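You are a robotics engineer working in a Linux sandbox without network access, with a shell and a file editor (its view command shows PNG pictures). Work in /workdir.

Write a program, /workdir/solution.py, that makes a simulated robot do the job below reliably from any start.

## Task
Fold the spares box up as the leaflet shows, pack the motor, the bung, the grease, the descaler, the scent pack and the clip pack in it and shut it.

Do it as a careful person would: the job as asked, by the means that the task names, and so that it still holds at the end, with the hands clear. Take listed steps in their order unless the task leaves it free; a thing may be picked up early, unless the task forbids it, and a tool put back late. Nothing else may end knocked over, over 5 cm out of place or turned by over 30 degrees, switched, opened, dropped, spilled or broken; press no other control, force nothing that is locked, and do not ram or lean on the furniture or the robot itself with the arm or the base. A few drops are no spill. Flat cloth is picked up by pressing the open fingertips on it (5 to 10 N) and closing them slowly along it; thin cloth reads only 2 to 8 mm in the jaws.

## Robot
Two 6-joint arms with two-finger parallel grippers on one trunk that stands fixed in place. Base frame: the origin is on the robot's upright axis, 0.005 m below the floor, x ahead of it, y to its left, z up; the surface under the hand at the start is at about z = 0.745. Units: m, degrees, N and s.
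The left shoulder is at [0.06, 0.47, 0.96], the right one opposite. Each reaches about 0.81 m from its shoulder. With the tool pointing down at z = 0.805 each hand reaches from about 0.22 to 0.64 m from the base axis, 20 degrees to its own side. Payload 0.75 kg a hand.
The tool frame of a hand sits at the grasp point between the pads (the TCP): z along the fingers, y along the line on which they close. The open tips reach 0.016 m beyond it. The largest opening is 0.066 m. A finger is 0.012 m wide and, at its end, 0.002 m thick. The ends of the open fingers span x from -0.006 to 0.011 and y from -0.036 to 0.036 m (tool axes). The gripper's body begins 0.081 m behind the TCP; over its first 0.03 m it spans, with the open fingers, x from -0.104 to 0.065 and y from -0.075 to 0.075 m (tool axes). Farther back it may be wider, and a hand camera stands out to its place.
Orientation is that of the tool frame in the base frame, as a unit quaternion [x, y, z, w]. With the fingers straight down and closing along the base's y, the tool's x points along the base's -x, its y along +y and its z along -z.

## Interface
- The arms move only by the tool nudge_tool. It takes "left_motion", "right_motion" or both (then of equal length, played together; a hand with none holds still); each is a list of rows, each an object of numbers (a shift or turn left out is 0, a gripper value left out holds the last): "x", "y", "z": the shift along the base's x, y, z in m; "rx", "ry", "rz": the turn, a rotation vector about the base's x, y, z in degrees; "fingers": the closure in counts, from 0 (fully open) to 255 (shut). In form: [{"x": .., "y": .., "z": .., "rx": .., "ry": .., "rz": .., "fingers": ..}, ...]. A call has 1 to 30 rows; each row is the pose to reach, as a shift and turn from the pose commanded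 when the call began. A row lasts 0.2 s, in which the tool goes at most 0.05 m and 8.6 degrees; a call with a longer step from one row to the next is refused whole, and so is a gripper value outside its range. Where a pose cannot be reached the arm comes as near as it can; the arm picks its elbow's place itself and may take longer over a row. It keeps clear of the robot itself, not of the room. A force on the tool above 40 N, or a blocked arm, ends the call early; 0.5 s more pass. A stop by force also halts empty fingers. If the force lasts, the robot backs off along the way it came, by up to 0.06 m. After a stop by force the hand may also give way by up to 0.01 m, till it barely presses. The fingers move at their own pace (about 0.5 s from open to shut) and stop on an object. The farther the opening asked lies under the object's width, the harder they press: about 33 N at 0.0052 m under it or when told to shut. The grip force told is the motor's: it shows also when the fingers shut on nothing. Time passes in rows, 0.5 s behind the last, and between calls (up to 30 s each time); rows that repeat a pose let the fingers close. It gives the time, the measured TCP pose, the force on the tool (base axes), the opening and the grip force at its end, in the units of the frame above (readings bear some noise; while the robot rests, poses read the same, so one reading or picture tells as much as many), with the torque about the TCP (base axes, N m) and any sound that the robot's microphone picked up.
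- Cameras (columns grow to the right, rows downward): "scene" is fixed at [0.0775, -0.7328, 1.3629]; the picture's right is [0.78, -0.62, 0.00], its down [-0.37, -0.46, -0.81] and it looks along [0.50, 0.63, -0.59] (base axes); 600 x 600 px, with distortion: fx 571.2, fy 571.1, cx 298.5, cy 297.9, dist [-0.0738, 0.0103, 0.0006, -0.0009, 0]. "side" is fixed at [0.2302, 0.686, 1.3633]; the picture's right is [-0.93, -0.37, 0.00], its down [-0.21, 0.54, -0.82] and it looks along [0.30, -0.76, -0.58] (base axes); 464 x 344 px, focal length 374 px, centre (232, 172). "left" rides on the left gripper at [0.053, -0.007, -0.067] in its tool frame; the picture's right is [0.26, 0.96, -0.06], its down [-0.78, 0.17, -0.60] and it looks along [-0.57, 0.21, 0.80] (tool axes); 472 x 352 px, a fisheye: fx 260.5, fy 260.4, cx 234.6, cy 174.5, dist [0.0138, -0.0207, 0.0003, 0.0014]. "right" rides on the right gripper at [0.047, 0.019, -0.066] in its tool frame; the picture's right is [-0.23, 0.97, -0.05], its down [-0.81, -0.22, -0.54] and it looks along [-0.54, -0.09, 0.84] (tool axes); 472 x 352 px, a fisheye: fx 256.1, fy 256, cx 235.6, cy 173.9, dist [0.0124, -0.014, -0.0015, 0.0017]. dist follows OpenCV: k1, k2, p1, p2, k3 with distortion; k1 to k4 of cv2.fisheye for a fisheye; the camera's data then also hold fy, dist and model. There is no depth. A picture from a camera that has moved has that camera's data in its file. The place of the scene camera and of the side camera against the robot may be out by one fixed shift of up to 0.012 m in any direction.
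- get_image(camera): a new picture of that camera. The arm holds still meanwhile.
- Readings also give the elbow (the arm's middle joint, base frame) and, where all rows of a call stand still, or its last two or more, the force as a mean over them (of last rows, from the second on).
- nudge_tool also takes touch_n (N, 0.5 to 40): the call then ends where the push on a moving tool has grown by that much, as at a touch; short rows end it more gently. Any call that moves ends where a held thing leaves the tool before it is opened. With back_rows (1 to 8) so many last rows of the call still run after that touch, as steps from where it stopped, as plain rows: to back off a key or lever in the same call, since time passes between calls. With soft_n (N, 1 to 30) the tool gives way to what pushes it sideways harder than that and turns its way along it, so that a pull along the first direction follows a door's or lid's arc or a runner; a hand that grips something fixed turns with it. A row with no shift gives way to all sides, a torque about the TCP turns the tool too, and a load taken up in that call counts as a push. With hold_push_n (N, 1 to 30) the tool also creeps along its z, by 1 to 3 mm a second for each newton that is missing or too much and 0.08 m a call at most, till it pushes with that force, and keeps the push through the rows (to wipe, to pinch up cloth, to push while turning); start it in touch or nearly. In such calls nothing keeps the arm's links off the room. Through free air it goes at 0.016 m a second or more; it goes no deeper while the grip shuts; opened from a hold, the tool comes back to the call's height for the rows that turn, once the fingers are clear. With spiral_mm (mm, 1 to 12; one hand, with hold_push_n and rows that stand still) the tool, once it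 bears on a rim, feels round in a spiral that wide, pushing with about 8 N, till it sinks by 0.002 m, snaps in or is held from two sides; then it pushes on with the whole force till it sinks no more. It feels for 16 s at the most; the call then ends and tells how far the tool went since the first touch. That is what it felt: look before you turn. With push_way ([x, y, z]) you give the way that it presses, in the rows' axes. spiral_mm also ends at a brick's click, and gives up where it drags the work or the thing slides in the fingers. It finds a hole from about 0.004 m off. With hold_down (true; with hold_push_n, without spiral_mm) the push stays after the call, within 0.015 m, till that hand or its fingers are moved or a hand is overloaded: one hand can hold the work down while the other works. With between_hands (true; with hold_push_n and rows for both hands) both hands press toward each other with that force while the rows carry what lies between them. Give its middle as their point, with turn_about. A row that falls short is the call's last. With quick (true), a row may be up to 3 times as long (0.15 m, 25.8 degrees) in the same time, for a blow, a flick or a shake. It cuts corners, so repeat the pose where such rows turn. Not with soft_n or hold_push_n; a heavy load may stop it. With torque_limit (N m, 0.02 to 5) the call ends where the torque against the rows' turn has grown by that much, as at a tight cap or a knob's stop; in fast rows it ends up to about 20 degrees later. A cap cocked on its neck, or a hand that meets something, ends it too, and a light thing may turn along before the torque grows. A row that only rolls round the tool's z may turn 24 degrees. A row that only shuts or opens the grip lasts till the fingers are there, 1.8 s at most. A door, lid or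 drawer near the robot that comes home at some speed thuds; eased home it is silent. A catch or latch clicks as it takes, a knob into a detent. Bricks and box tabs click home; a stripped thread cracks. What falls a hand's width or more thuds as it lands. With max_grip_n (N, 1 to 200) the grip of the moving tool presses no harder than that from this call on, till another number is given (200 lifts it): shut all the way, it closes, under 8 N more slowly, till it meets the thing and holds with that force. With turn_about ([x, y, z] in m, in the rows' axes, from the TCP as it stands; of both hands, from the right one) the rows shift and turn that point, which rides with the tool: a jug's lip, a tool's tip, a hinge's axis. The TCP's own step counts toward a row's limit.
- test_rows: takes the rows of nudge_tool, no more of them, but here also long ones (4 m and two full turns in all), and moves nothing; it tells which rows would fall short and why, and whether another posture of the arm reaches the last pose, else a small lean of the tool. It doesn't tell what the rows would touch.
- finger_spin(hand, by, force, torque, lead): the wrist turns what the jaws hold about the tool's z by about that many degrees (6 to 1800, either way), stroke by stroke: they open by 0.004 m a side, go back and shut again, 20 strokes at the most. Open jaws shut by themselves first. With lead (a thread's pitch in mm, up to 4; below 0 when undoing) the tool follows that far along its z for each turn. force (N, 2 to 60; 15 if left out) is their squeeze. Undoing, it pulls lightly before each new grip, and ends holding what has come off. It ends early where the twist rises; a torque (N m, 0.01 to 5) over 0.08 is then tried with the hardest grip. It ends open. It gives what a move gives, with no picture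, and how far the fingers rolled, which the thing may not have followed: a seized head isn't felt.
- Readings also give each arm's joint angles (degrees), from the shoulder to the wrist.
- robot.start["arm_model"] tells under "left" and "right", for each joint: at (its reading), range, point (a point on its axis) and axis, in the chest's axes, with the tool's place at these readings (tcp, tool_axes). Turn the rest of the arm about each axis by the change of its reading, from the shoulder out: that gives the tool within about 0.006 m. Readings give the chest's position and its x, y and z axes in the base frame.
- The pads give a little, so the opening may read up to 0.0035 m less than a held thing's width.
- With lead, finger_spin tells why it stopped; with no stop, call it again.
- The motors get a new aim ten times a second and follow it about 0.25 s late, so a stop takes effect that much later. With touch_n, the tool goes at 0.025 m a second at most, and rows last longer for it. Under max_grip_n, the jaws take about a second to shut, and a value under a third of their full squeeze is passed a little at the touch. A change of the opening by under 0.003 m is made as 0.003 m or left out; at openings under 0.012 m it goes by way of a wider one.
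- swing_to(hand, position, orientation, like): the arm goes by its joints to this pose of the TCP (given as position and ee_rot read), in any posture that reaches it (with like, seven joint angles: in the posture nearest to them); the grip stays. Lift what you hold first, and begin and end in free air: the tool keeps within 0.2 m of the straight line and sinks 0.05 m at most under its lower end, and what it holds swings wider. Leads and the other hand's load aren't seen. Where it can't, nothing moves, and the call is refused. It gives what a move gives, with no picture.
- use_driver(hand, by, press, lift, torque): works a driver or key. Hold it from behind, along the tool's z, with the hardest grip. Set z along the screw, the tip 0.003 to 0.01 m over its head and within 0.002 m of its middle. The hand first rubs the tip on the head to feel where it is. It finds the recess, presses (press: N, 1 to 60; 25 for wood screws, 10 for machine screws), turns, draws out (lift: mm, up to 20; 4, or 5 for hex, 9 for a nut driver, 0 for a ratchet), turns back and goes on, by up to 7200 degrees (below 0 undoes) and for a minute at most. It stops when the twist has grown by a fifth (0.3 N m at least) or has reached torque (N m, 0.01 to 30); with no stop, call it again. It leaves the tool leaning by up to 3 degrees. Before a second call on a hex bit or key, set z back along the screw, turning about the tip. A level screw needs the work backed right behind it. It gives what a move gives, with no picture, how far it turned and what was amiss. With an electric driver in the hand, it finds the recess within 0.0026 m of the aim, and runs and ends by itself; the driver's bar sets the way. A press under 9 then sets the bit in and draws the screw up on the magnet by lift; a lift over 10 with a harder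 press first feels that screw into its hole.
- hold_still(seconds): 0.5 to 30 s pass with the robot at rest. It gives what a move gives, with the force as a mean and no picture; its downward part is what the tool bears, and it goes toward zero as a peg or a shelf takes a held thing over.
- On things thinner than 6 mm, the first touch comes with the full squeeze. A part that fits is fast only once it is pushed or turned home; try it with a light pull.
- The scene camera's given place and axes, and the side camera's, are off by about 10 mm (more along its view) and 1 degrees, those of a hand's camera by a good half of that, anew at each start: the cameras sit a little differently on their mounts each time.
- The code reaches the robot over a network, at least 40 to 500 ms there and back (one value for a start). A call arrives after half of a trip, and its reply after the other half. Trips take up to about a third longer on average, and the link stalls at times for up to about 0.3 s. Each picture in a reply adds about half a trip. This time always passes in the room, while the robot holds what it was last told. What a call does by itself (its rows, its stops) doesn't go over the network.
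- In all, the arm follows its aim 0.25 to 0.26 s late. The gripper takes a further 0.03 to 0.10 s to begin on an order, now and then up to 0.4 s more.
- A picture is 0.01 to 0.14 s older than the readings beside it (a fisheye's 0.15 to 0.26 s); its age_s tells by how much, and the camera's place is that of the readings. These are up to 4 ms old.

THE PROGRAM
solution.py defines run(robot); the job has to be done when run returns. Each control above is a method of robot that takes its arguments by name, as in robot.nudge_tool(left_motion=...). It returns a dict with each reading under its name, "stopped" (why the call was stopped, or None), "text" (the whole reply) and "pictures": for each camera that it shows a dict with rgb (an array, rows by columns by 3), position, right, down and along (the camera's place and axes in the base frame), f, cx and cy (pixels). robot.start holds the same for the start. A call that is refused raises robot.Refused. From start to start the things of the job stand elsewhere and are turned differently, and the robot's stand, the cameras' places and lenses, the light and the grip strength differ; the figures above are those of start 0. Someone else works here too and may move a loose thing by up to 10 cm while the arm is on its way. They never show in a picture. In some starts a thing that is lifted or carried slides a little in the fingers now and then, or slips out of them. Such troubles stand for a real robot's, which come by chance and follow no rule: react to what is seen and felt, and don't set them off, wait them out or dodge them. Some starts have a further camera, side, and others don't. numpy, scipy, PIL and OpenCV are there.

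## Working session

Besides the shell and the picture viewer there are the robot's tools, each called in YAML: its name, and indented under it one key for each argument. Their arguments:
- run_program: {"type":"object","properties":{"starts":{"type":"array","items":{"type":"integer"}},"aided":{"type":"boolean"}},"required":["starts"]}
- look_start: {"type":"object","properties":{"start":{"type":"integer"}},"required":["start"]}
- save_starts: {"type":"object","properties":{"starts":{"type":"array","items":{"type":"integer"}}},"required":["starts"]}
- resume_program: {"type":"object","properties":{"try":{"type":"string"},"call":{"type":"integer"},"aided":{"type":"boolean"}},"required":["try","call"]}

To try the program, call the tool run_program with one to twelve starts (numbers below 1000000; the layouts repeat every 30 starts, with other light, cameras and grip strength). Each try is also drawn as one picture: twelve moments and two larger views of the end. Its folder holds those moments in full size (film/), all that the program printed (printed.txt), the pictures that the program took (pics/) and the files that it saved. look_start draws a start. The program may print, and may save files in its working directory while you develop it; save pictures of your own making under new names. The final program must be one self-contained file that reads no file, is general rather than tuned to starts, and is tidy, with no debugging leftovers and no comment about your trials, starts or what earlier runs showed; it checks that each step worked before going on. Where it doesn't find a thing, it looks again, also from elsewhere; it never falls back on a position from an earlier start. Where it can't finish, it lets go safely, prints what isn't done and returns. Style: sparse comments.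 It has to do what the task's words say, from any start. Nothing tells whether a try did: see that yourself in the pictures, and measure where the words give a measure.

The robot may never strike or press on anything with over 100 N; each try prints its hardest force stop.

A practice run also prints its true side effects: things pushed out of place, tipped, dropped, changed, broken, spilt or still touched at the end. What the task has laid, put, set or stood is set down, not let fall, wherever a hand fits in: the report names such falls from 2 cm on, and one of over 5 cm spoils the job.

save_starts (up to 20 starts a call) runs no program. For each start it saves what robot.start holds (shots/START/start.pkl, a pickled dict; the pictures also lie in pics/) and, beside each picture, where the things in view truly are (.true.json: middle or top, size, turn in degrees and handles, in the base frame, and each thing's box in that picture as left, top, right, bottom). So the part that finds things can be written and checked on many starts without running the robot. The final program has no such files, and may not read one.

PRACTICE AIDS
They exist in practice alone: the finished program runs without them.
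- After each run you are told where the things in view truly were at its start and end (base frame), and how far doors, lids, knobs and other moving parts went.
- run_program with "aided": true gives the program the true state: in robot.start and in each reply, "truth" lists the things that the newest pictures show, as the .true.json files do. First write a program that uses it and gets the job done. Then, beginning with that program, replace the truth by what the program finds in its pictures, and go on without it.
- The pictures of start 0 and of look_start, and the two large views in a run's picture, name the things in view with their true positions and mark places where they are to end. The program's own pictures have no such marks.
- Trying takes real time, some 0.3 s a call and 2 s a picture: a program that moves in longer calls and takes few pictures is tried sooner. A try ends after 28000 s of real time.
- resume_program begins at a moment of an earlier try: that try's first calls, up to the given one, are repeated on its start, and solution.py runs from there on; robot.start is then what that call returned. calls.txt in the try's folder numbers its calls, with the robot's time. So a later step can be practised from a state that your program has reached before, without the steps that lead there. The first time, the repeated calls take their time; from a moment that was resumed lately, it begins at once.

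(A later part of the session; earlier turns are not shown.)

```bash
cd /workdir && ls && wc -l src/*.py dev/*.py && cat src/a_geom.py src/b_kin.py src/c_box.py
```

```text
__pycache__
dev
pics
runs
shots
solution.py
src
start0
tmp
   129 src/a_geom.py
    75 src/b_kin.py
    85 src/c_box.py
   219 src/d_arms.py
   129 src/e_blank.py
   188 src/f_plan.py
    70 src/g_survey.py
   251 src/i_strokes.py
    27 dev/an1.py
    10 dev/an10.py
     9 dev/an11.py
    15 dev/an12.py
    20 dev/an2.py
    31 dev/an3.py
    24 dev/an4.py
    26 dev/an5.py
    38 dev/an6.py
    29 dev/an7.py
    17 dev/an8.py
    19 dev/an9.py
    26 dev/dry.py
    26 dev/e1.py
    33 dev/e10.py
    13 dev/e11.py
    33 dev/e12.py
     9 dev/e13.py
    32 dev/e14.py
    21 dev/e2.py
     9 dev/e3.py
    17 dev/e4.py
    17 dev/e5.py
    30 dev/e6.py
    39 dev/e7.py
    19 dev/e8.py
    29 dev/e9.py
    27 dev/fit0.py
    93 dev/harness.py
    15 dev/lead.py
     5 dev/lg.py
    17 dev/mont.py
     9 dev/reach.py
     9 dev/rect.py
    32 dev/roll.py
    25 dev/tools.py
    14 dev/top.py
    23 dev/util.py
  2033 total
import cv2
import numpy as np
from scipy import ndimage
from scipy.optimize import least_squares
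from scipy.spatial.transform import Rotation

MM = 0.001
EX, EY, EZ = np.eye(3)


def unit(v):
    v = np.asarray(v, float)
    return v / np.maximum(np.linalg.norm(v, axis=-1, keepdims=True), 1e-12)


def rot(axis, degrees):
    return cv2.Rodrigues(unit(axis) * np.radians(degrees))[0]


def rotvec(R):
    return Rotation.from_matrix(R).as_rotvec()


def turned(axis, radians):
    """Rotations about a coordinate axis (0, 1 or 2), for any array of angles."""
    i, j = (axis + 1) % 3, (axis + 2) % 3
    R = np.zeros(np.shape(radians) + (3, 3))
    R[..., axis, axis] = 1
    R[..., i, i] = R[..., j, j] = np.cos(radians)
    R[..., j, i] = np.sin(radians)
    R[..., i, j] = -R[..., j, i]
    return R


def frame(R=None, p=(0, 0, 0)):
    R = np.eye(3) if R is None else R
    T = np.zeros(np.broadcast_shapes(R.shape[:-2], np.shape(p)[:-1]) + (4, 4))
    T[..., :3, :3], T[..., :3, 3], T[..., 3, 3] = R, p, 1
    return T


def twist(v):
    return frame(cv2.Rodrigues(np.asarray(v[3:6], float))[0], v[:3])


def inv(T):
    R = np.swapaxes(T[..., :3, :3], -1, -2)
    return frame(R, -(R @ T[..., :3, 3:])[..., 0])


def apply(T, points):
    points = np.asarray(points, float)
    shift = T[..., None, :3, 3] if T.ndim > 2 and points.ndim > 1 else T[..., :3, 3]
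    return points @ np.swapaxes(T[..., :3, :3], -1, -2) + shift


def hinge(point, axis, degrees):
    R = rot(axis, degrees)
    return frame(R, point - R @ point)


class Picture:
    """An image with its lens model and the camera pose that came with it."""

    def __init__(self, data):
        self.rgb = np.ascontiguousarray(data["rgb"], np.uint8)
        self.h, self.w = self.rgb.shape[:2]
        self.f = np.array([data["f"], data.get("fy", data["f"])], float)
        self.c = np.array([data["cx"], data["cy"]], float)
        self.fisheye = data.get("model") == "fisheye"
        self.k = np.zeros(5)
        if data.get("dist") is not None:
            self.k[:len(data["dist"])] = data["dist"]
        u, _, vt = np.linalg.svd(np.column_stack([data["right"], data["down"], data["along"]]))
        self.pose = frame(u @ vt, data["position"])

    def _distort(self, xy):
        k1, k2, p1, p2, k3 = self.k
        x, y = xy[..., 0], xy[..., 1]
        r2 = np.minimum(x * x + y * y, 2.0)
        g = 1 + r2 * (k1 + r2 * (k2 + r2 * k3))
        return np.stack([x * g + 2 * p1 * x * y + p2 * (r2 + 2 * x * x),
                         y * g + p1 * (r2 + 2 * y * y) + 2 * p2 * x * y], -1)

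    def _bend(self, t):
        k, t2 = self.k, np.minimum(t * t, 2.0)
        return 1 + t2 * (k[0] + t2 * (k[1] + t2 * (k[2] + t2 * k[3])))

    def pixels(self, local):
        """Pixels of points given in the camera's own frame."""
        if self.fisheye:
            r = np.maximum(np.hypot(local[..., 0], local[..., 1]), 1e-9)
            t = np.arctan2(r, local[..., 2])
            xy = local[..., :2] * (t * self._bend(t) / r)[..., None]
        else:
            xy = self._distort(local[..., :2] / np.maximum(local[..., 2:], 1e-3))
        return xy * self.f + self.c

    def rays(self, uv):
        """Unit rays of pixels in the camera's own frame."""
        xy = (np.asarray(uv, float) - self.c) / self.f
        if self.fisheye:
            r = np.maximum(np.hypot(xy[..., 0], xy[..., 1]), 1e-9)
            t = r
            for _ in range(6):
                t = r / self._bend(t)
            return np.concatenate([xy * (np.sin(t) / r)[..., None], np.cos(t)[..., None]], -1)
        g = xy
        for _ in range(8):
            g = g + xy - self._distort(g)
        return unit(np.concatenate([g, np.ones_like(g[..., :1])], -1))

    def project(self, points, pose=None):
        return self.pixels(apply(inv(self.pose if pose is None else pose), points))

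    def on_level(self, uv, z):
        d = self.rays(uv) @ self.pose[:3, :3].T
        return self.pose[:3, 3] + d * ((z - self.pose[2, 3]) / np.minimum(d[..., 2:], -1e-3))

    def inside(self, uv, margin=2):
        return ((uv[..., 0] >= margin) & (uv[..., 0] <= self.w - 1 - margin)
                & (uv[..., 1] >= margin) & (uv[..., 1] <= self.h - 1 - margin))


def sample(image, uv):
    uv = np.asarray(uv, np.float32)
    grid = uv if uv.ndim == 3 else uv.reshape(-1, 1, 2)
    out = cv2.remap(image, grid[..., 0], grid[..., 1], cv2.INTER_LINEAR, borderMode=cv2.BORDER_CONSTANT)
    return out.reshape(uv.shape[:-1] + image.shape[2:])
SHOULDER = np.array([0.06, 0.47, 0.96])
UPPER_ARM = np.array([0.05955, 0.0, 0.3])
FOREARM, WRIST = 0.3, 0.1997
JOINT_RANGE = np.radians([[-175, 175], [-104, 70], [2, 178], [-175, 175], [-105, 126], [-175, 175]])
EASY_POSTURE = np.radians([0, 0, 90, 0, 90, 0])
SIDE = {"left": 1, "right": -1}


def joints_of(reading, hand):
    """The six moving joints in radians, with the same senses for both arms."""
    q = np.radians(np.delete(np.array(reading[hand + "_joint angles"], float), 2))
    return q * [-SIDE[hand], 1, 1, -SIDE[hand], 1, -SIDE[hand]]


def chain(hand, q):
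    """Tool pose, and a point and the axis of each joint."""
    q = np.moveaxis(q, -1, 0)
    R2 = turned(2, q[0]) @ turned(1, q[1])
    R3 = R2 @ turned(1, q[2])
    R5 = R3 @ turned(2, q[3]) @ turned(1, q[4])
    shoulder = SHOULDER * [1, SIDE[hand], 1] + 0 * R2[..., 0]
    elbow = shoulder + R2 @ UPPER_ARM
    wrist = elbow + R3[..., 2] * FOREARM
    tool = frame(R5 @ turned(2, q[5]), wrist + R5[..., 2] * WRIST)
    points = np.stack([shoulder, shoulder, elbow, wrist, wrist, wrist], -2)
    axes = np.stack([EZ + 0 * wrist, R2[..., 1], R2[..., 1], R3[..., 2], R5[..., 1], R5[..., 2]], -2)
    return tool, points, axes


def solve_arm(hand, T, near=None):
    """Joint angles for tool poses, and the reach that is left in metres."""
    d = T[..., :3, 3] - T[..., :3, 2] * WRIST - SHOULDER * [1, SIDE[hand], 1]
    span, upper = np.linalg.norm(d, axis=-1), np.linalg.norm(UPPER_ARM)
    crook = np.arctan2(UPPER_ARM[0], UPPER_ARM[2])
    at_shoulder = np.arccos(np.clip((upper ** 2 + span ** 2 - FOREARM ** 2) / (2 * upper * span), -1, 1))
    at_elbow = np.arccos(np.clip((upper ** 2 + FOREARM ** 2 - span ** 2) / (2 * upper * FOREARM), -1, 1))
    q = [np.arctan2(d[..., 1], d[..., 0]), np.arctan2(np.hypot(d[..., 0], d[..., 1]), d[..., 2]) - at_shoulder - crook,
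         np.pi - at_elbow + crook]
    W = turned(1, -q[1] - q[2]) @ turned(2, -q[0]) @ T[..., :3, :3]
    q = np.stack(q + [np.arctan2(W[..., 1, 2], W[..., 0, 2]), np.arccos(np.clip(W[..., 2, 2], -1, 1)),
                      np.arctan2(W[..., 2, 1], -W[..., 2, 0])], -1)
    near, weights = (EASY_POSTURE, [0, 0, 0, 1, 0.5, 0]) if near is None else (near, np.ones(6))
    a, b = [o - 2 * np.pi * np.round((o - near) / (2 * np.pi))
            for o in (q, q * [1, 1, 1, 1, -1, 1] + [0, 0, 0, np.pi, 0, np.pi])]
    return np.where((abs(a - near) @ weights < abs(b - near) @ weights)[..., None], a, b), upper + FOREARM - span


def posture_margin(q, spare):
    """1 or more for an easy posture, below 0 for one that cannot be used."""
    limits = np.degrees(np.minimum(q - JOINT_RANGE[:, 0], JOINT_RANGE[:, 1] - q).min(-1))
    bend = np.abs(np.degrees(q[..., 4]))
    return np.minimum((spare - 0.004) / 0.025, np.min([(limits - 4) / 15, (bend - 9) / 15, (102 - bend) / 8], 0))


def aim(z, x):
    """Tool orientation with its fingers along z and its camera side toward x."""
    z = unit(z)
    y = unit(np.cross(z, x))
    return np.column_stack([np.cross(y, z), y, z])


def pointing(azimuth, tilt, roll):
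    """Tool orientation: fingers tilted from straight down toward the azimuth, then rolled.

    At roll 0 the hand camera is underneath, on the side away from the azimuth."""
    return turned(2, np.radians(azimuth)) @ turned(1, np.radians(180 - tilt)) @ turned(2, np.radians(roll))


def _orientations(step=10):
    ways = [(azimuth, tilt, roll) for tilt in range(0, 101, step) for roll in range(0, 360, 15)
            for azimuth in np.linspace(0, 360, 1 + round(360 / step * np.sin(np.radians(tilt))), endpoint=False)]
    return pointing(*np.transpose(ways))


ORIENTATIONS = _orientations()
# Box frame: origin in the middle of the bottom panel, y toward the lid, z up; lengths in mm.
HALF_CARD = 1.6


def _mirrored(half):
    return half + [(-x, y) for x, y in reversed(half)]


def _panels():
    """name: (parent, point on the crease, axis of folding, outline in the flat blank)."""
    panels = {
        "bottom": (None, (0, 0), EX, _mirrored([(91.6, -81.6), (91.6, 81.6)])),
        "front": ("bottom", (0, -81.6), -EX, _mirrored([(93.2, -132.6), (93.2, -81.6)])),
        "rim": ("front", (0, -132.6), -EX, _mirrored([(89.3, -139.2), (89.3, -132.6)])),
        "inner": ("rim", (0, -139.2), -EX,
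                  _mirrored([(33, -188.3), (35, -191.4), (66, -191.4), (68, -188.3), (86.6, -188.3), (89.3, -139.2)])),
        "back": ("bottom", (0, 81.6), EX, _mirrored([(91.6, 81.6), (91.6, 132.6)])),
        "lid": ("back", (0, 132.6), EX, _mirrored([(87, 132.6), (87, 285.3)])),
        "flap": ("lid", (0, 285.3), EX, _mirrored([(82, 285.3), (70, 328.8)])),
    }
    for s in (-1, 1):
        def sided(points):
            return [(s * x, y) for x, y in points][::s]
        panels["side", s] = ("bottom", (s * 91.6, 0), -s * EY, sided([(91.6, -78), (143, -78), (143, 78), (91.6, 78)]))
        panels["front ear", s] = (("side", s), (0, -78), -EX,
                                  sided([(95, -137.5), (131.2, -137.5), (141.2, -118), (141.2, -78), (95, -78)]))
        panels["back ear", s] = (("side", s), (0, 78), EX,
                                 sided([(95, 78), (141.2, 78), (141.2, 116.5), (131, 135.8), (95, 135.8)]))
        panels["wing", s] = ("lid", (s * 87, 0), -s * EY,
                             sided([(87, 137.4), (101.5, 142.7), (113.5, 155.3), (123, 170.8), (130, 187.3),
                                    (130, 262.3), (87, 279.7)]))
    return {name: (parent, np.append(pivot, 0) * MM, axis, np.array(outline, float) * MM)
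            for name, (parent, pivot, axis, outline) in panels.items()}


PANELS = _panels()
SLABS = {name: (np.append(outline.min(0), -HALF_CARD * MM), np.append(outline.max(0), HALF_CARD * MM))
         for name, (_, _, _, outline) in PANELS.items()}
CREASES = {name: frame(np.column_stack([np.cross(EZ, axis), EZ, axis]), pivot)
           for name, (_, pivot, axis, _) in PANELS.items()}


def panel_frames(angles):
    frames = {None: np.eye(4)}
    for name, (parent, pivot, axis, _) in PANELS.items():
        frames[name] = frames[parent] @ hinge(pivot, axis, angles.get(name, 0))
    return frames


def within(outline, points):
    x, y = points[..., 0, None], points[..., 1, None]
    a, b = outline, np.roll(outline, -1, 0)
    crossing = (a[:, 1] > y) != (b[:, 1] > y)
    at = a[:, 0] + (y - a[:, 1]) * (b[:, 0] - a[:, 0]) / (b[:, 1] - a[:, 1] + 1e-12)
    return (crossing & (x < at)).sum(-1) % 2 == 1


def _cut_edges(step=5 * MM):
    """name: points along the panel's cut edges, with their outward normals."""
    edges = {}
    for name, (_, _, _, outline) in PANELS.items():
        points, normals = [], []
        for a, b in zip(outline, np.roll(outline, -1, 0)):
            count = int(np.linalg.norm(b - a) / step)
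            normal = unit([b[1] - a[1], a[0] - b[0]])
            for i in range(count):
                p = a + (b - a) * (i + 0.5) / count
                if not any(within(other[3], p + normal * 0.3 * MM) for other in PANELS.values()):
                    points.append([*p, 0])
                    normals.append([*normal, 0])
        edges[name] = np.reshape(points, (-1, 3)), np.reshape(normals, (-1, 3))
    return edges


CUT_EDGES = _cut_edges()


def _blank_outline():
    points = np.vstack([e[0] for e in CUT_EDGES.values()])
    normals = np.vstack([e[1] for e in CUT_EDGES.values()])
    free = ~np.any([within(p[3], points + normals * 6 * MM) for p in PANELS.values()], 0)
    return points[free] + EZ * HALF_CARD * MM, normals[free]


OUTLINE = _blank_outline()
```

```bash
cd /workdir && cat src/d_arms.py
```

```text
class Trouble(Exception):
    """A step did not work."""


MAX_OPENING = 0.066
TIP = np.array([3, 0, 15]) * MM
STIFFNESS = np.array([45, 265, 227, 78, 37, 10.4])
SAG = np.radians([0, 0.168, 0.158, 0.8, 0.7, 0])
FRICTION = np.radians([0.22, 0.1, 0.3, 0.12, 0.06, 0.3])
LOAD_FRICTION = np.radians([0, 0.09, 0.035, 0, 0, 0])


def gravity_torque(hand, q):
    tool, points, axes = chain(hand, q)
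    masses = np.array([0, 0.79, 0.32, 0.41, 0.115, 0.6])
    forearm = points[3] - points[2]
    centres = np.array([points[0], points[1] + 0.7 * (points[2] - points[1]), points[2] + 0.35 * forearm,
                        points[2] + 0.84 * forearm, points[3] + 0.047 * axes[5], apply(tool, [-0.015, 0, -0.09])])
    carried = np.cumsum(masses[::-1])[::-1]
    lever = np.cumsum((masses[:, None] * centres)[::-1], 0)[::-1] - carried[:, None] * points
    return 9.81 * (axes[:, 1] * lever[:, 0] - axes[:, 0] * lever[:, 1])


def between(A, B, t):
    turn = cv2.Rodrigues(rotvec(B[:3, :3] @ A[:3, :3].T) * t)[0]
    return frame(turn @ A[:3, :3], A[:3, 3] + t * (B[:3, 3] - A[:3, 3]))


def apart(A, B):
    """Distance in metres and angle in degrees between two poses."""
    cosine = ((A[..., :3, :3] * B[..., :3, :3]).sum((-1, -2)) - 1) / 2
    return np.linalg.norm(B[..., :3, 3] - A[..., :3, 3], axis=-1), np.degrees(np.arccos(np.clip(cosine, -1, 1)))


class Arm:
    """One arm: its readings, what it was told, and where it truly is."""

    def __init__(self, hand, start):
        self.hand = hand
        self.shoulder = SHOULDER * [1, SIDE[hand], 1]
        self.errors = np.zeros(17)
        self.read(start)
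        self.mount = inv(chain(hand, self.q)[0]) @ Picture(start["pictures"][hand]).pose
        self.sag, self.drag = np.ones(6), np.ones(6)
        self.lags = []
        self.asked = self.opening
        self.guess_told()

    def guess_told(self):
        """Work out the joints' aims from the motors' torque."""
        self.way, self.push = np.zeros(6), np.zeros(3)
        _, points, axes = chain(self.hand, self.q)
        self.told = self.q - self.lag(self.q, self.way) - np.cross(axes, points[3] - points) @ self.force / STIFFNESS

    def read(self, reading):
        q = joints_of(reading, self.hand)
        T = chain(self.hand, q)[0]
        T[:3, 3] = reading[self.hand + "_position"]
        self.q = np.r_[solve_arm(self.hand, T, q)[0][:3], q[3:]]
        self.opening = reading[self.hand + "_opening"]
        self.force = np.array(reading.get(self.hand + "_mean force", reading[self.hand + "_force"]))

    def base(self, errors):
        return frame(None, self.shoulder) @ twist(np.append(errors[:5], 0)) @ frame(None, -self.shoulder)

    def tool(self, q=None, errors=None):
        errors = self.errors if errors is None else errors
        return self.base(errors) @ chain(self.hand, (self.q if q is None else q) + errors[5:11])[0]

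    def lens(self, errors=None):
        return self.mount @ twist((self.errors if errors is None else errors)[11:])

    def solve(self, T, near=None):
        offsets = self.errors[5:11]
        q, spare = solve_arm(self.hand, inv(self.base(self.errors)) @ T, None if near is None else near + offsets)
        return q - offsets, spare

    def lag(self, q, way):
        """How far the joints stay off their aim when they move that way."""
        load = gravity_torque(self.hand, q)
        return self.sag * SAG * load - way * self.drag * (FRICTION + LOAD_FRICTION * np.abs(load))

    def learn_lag(self, moved):
        load = gravity_torque(self.hand, self.q)
        terms = [SAG * load, -self.way * (FRICTION + LOAD_FRICTION * np.abs(load)), self.q - self.told]
        self.lags = self.lags[-40:] + [np.array(terms) * moved]
        for j, data in enumerate(np.degrees(self.lags).transpose(2, 0, 1)):
            data = np.vstack([data, [[0.4, 0, 0.4], [0, 0.2, 0.2]]])
            self.sag[j], self.drag[j] = np.clip(np.linalg.lstsq(data[:, :2], data[:, 2], rcond=None)[0], 0, 2.5)

    def route(self, poses, forces, openings, step, turn):
        """Joint angles, pushes and openings along straight lines through the poses."""
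        route, loads, A = [self.q], [np.append(self.push, self.asked)], self.tool()
        for B, load in zip(poses, np.column_stack([forces, openings])):
            distance, angle = apart(A, B)
            count = max(1, int(np.ceil(max(distance / step, angle / turn, np.linalg.norm(load - loads[-1]) / 4))))
            loads += list(np.linspace(loads[-1], load, count + 1)[1:])
            for i in range(count):
                route.append(self.solve(between(A, B, (i + 1) / count), route[-1])[0])
            A = B
        return route[1:], np.array(loads)[1:, :3], np.array(loads)[1:, 3]

    def give(self, q, force):
        """How far the aims have to lead the joints for the fingertips to push with that force."""
        tool, points, axes = chain(self.hand, q)
        return np.cross(axes, apply(tool, TIP) - points) @ force / STIFFNESS

    def bridged(self, aims, openings):
        """(aim, opening) rows, with further ones wherever a step is too long for a row."""
        rows = [(self.told, None)]
        for q, opening in zip(aims, np.broadcast_to(openings, len(aims))):
            distance, angle = apart(chain(self.hand, rows[-1][0])[0], chain(self.hand, q)[0])
            rows += [(a, opening) for a in np.linspace(rows[-1][0], q, int(max(distance / 0.04, angle / 7.5)) + 2)[1:]]
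        return rows[1:]

    def aims(self, route):
        """What the joints have to be told in order to follow the route."""
        aims, at = [], self.q.copy()
        for q in route:
            moving = np.abs(q - at) > np.radians(0.03)
            self.way = np.where(moving, np.sign(q - at), self.way)
            at = np.where(moving, q, at)
            aims.append(q - self.lag(q, self.way))
        return aims


def closure(opening):
    return float(np.clip(255 * (1 - opening / MAX_OPENING), 0, 255))


class Rig:
    """Both arms and the cameras."""

    def __init__(self, robot):
        self.robot = robot
        self.arms = {hand: Arm(hand, robot.start) for hand in SIDE}
        self.reply = robot.start
        self.brace = None

    def other(self, arm):
        return self.arms["left" if arm.hand == "right" else "right"]

    def _note(self, reply):
        self.reply = reply
        for arm in self.arms.values():
            arm.read(reply)

    def send(self, aims, openings=None, **options):
        """Play joint aims, {arm: [q, ...]}, and openings, {arm: m or [m, ...]}, as rows."""
        plans = {arm: arm.bridged(qs, (openings or {}).get(arm)) for arm, qs in aims.items()}
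        count = max(map(len, plans.values()))
        for first in range(0, count, 30):
            motions = {}
            for arm, plan in plans.items():
                origin, rows = chain(arm.hand, arm.told)[0], []
                for arm.told, opening in (plan + plan[-1:] * count)[first:min(first + 30, count)]:
                    T = chain(arm.hand, arm.told)[0]
                    values = np.r_[T[:3, 3] - origin[:3, 3], np.degrees(rotvec(T[:3, :3] @ origin[:3, :3].T))]
                    rows.append(dict(zip(("x", "y", "z", "rx", "ry", "rz"), values.tolist())))
                    if opening is not None:
                        arm.asked, rows[-1]["fingers"] = float(opening), closure(opening)
                motions[arm.hand + "_motion"] = rows
            self._note(self.robot.nudge_tool(**motions, **options))
            if self.reply["stopped"] or "short" in self.reply["text"]:
                for arm in self.arms.values():
                    arm.guess_told()
                self.brace = None
                raise Trouble(self.reply["stopped"] or "a move fell short" + self.reply["text"][-400:])

    def follow(self, arm, poses, forces=np.zeros(3), step=0.01, turn=6, opening=None, rest=1):
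        """Go through the poses in straight lines while the fingertips push with the forces."""
        openings = np.broadcast_to(arm.asked if opening is None else opening, len(poses))
        route, pushes, openings = arm.route(poses, np.broadcast_to(forces, (len(poses), 3)), openings, step, turn)
        aims = [a + arm.give(q, push) for a, q, push in zip(arm.aims(route), route, pushes)]
        self.send({arm: aims + aims[-1:] * rest}, opening is not None and {arm: np.pad(openings, (0, rest), "edge")})
        arm.push = pushes[-1]

    def lean(self, arm, force, firm=1.0):
        """Push on what the fingertips rest against; firm is the share of the joints' friction that is added."""
        lead = arm.give(arm.q, force)
        arm.way = firm * np.clip(lead / np.radians(0.2), -1, 1)
        goal = arm.q - arm.lag(arm.q, arm.way) + lead
        self.send({arm: arm.told + np.outer([0.35, 0.7, 1, 1], goal - arm.told)})
        arm.push = force

    def wait(self, seconds):
        self._note(self.robot.hold_still(seconds=seconds))

    def settle(self, arm, T, within=0.7 * MM, tries=3):
        """Correct a pose in free air."""
        goal = arm.solve(T, arm.q)[0]
        for _ in range(tries):
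            if apart(arm.tool(), T)[0] < within:
                break
            miss = goal - arm.q
            way = np.where(np.abs(miss) > np.radians(0.05), np.sign(miss), arm.way)
            told = np.where(way == arm.way, arm.told + miss, goal - arm.lag(goal, 0.9 * way))
            arm.way = way
            self.send({arm: [told] * 2})

    def swing(self, arm, T):
        q = arm.solve(T)[0]
        arm.way = np.sign(q - arm.q)
        told = q - arm.lag(q, arm.way)
        T = chain(arm.hand, told)[0]
        like = np.insert(np.degrees(told) * [-SIDE[arm.hand], 1, 1, -SIDE[arm.hand], 1, -SIDE[arm.hand]], 2, 0)
        self._note(self.robot.swing_to(hand=arm.hand, position=T[:3, 3].tolist(), like=like.tolist(),
                                       orientation=Rotation.from_matrix(T[:3, :3]).as_quat().tolist()))
        arm.told = told

    def fingers(self, arm, opening, **options):
        self.send({arm: [arm.told] * 2}, {arm: [opening]}, **options)

    def look(self, arm):
        picture = Picture(self.robot.get_image(camera=arm.hand)["pictures"][arm.hand])
        picture.q = solve_arm(arm.hand, picture.pose @ inv(arm.mount), arm.q)[0]
        picture.arm = arm
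        picture.pose = arm.tool(picture.q) @ arm.lens()
        return picture
```

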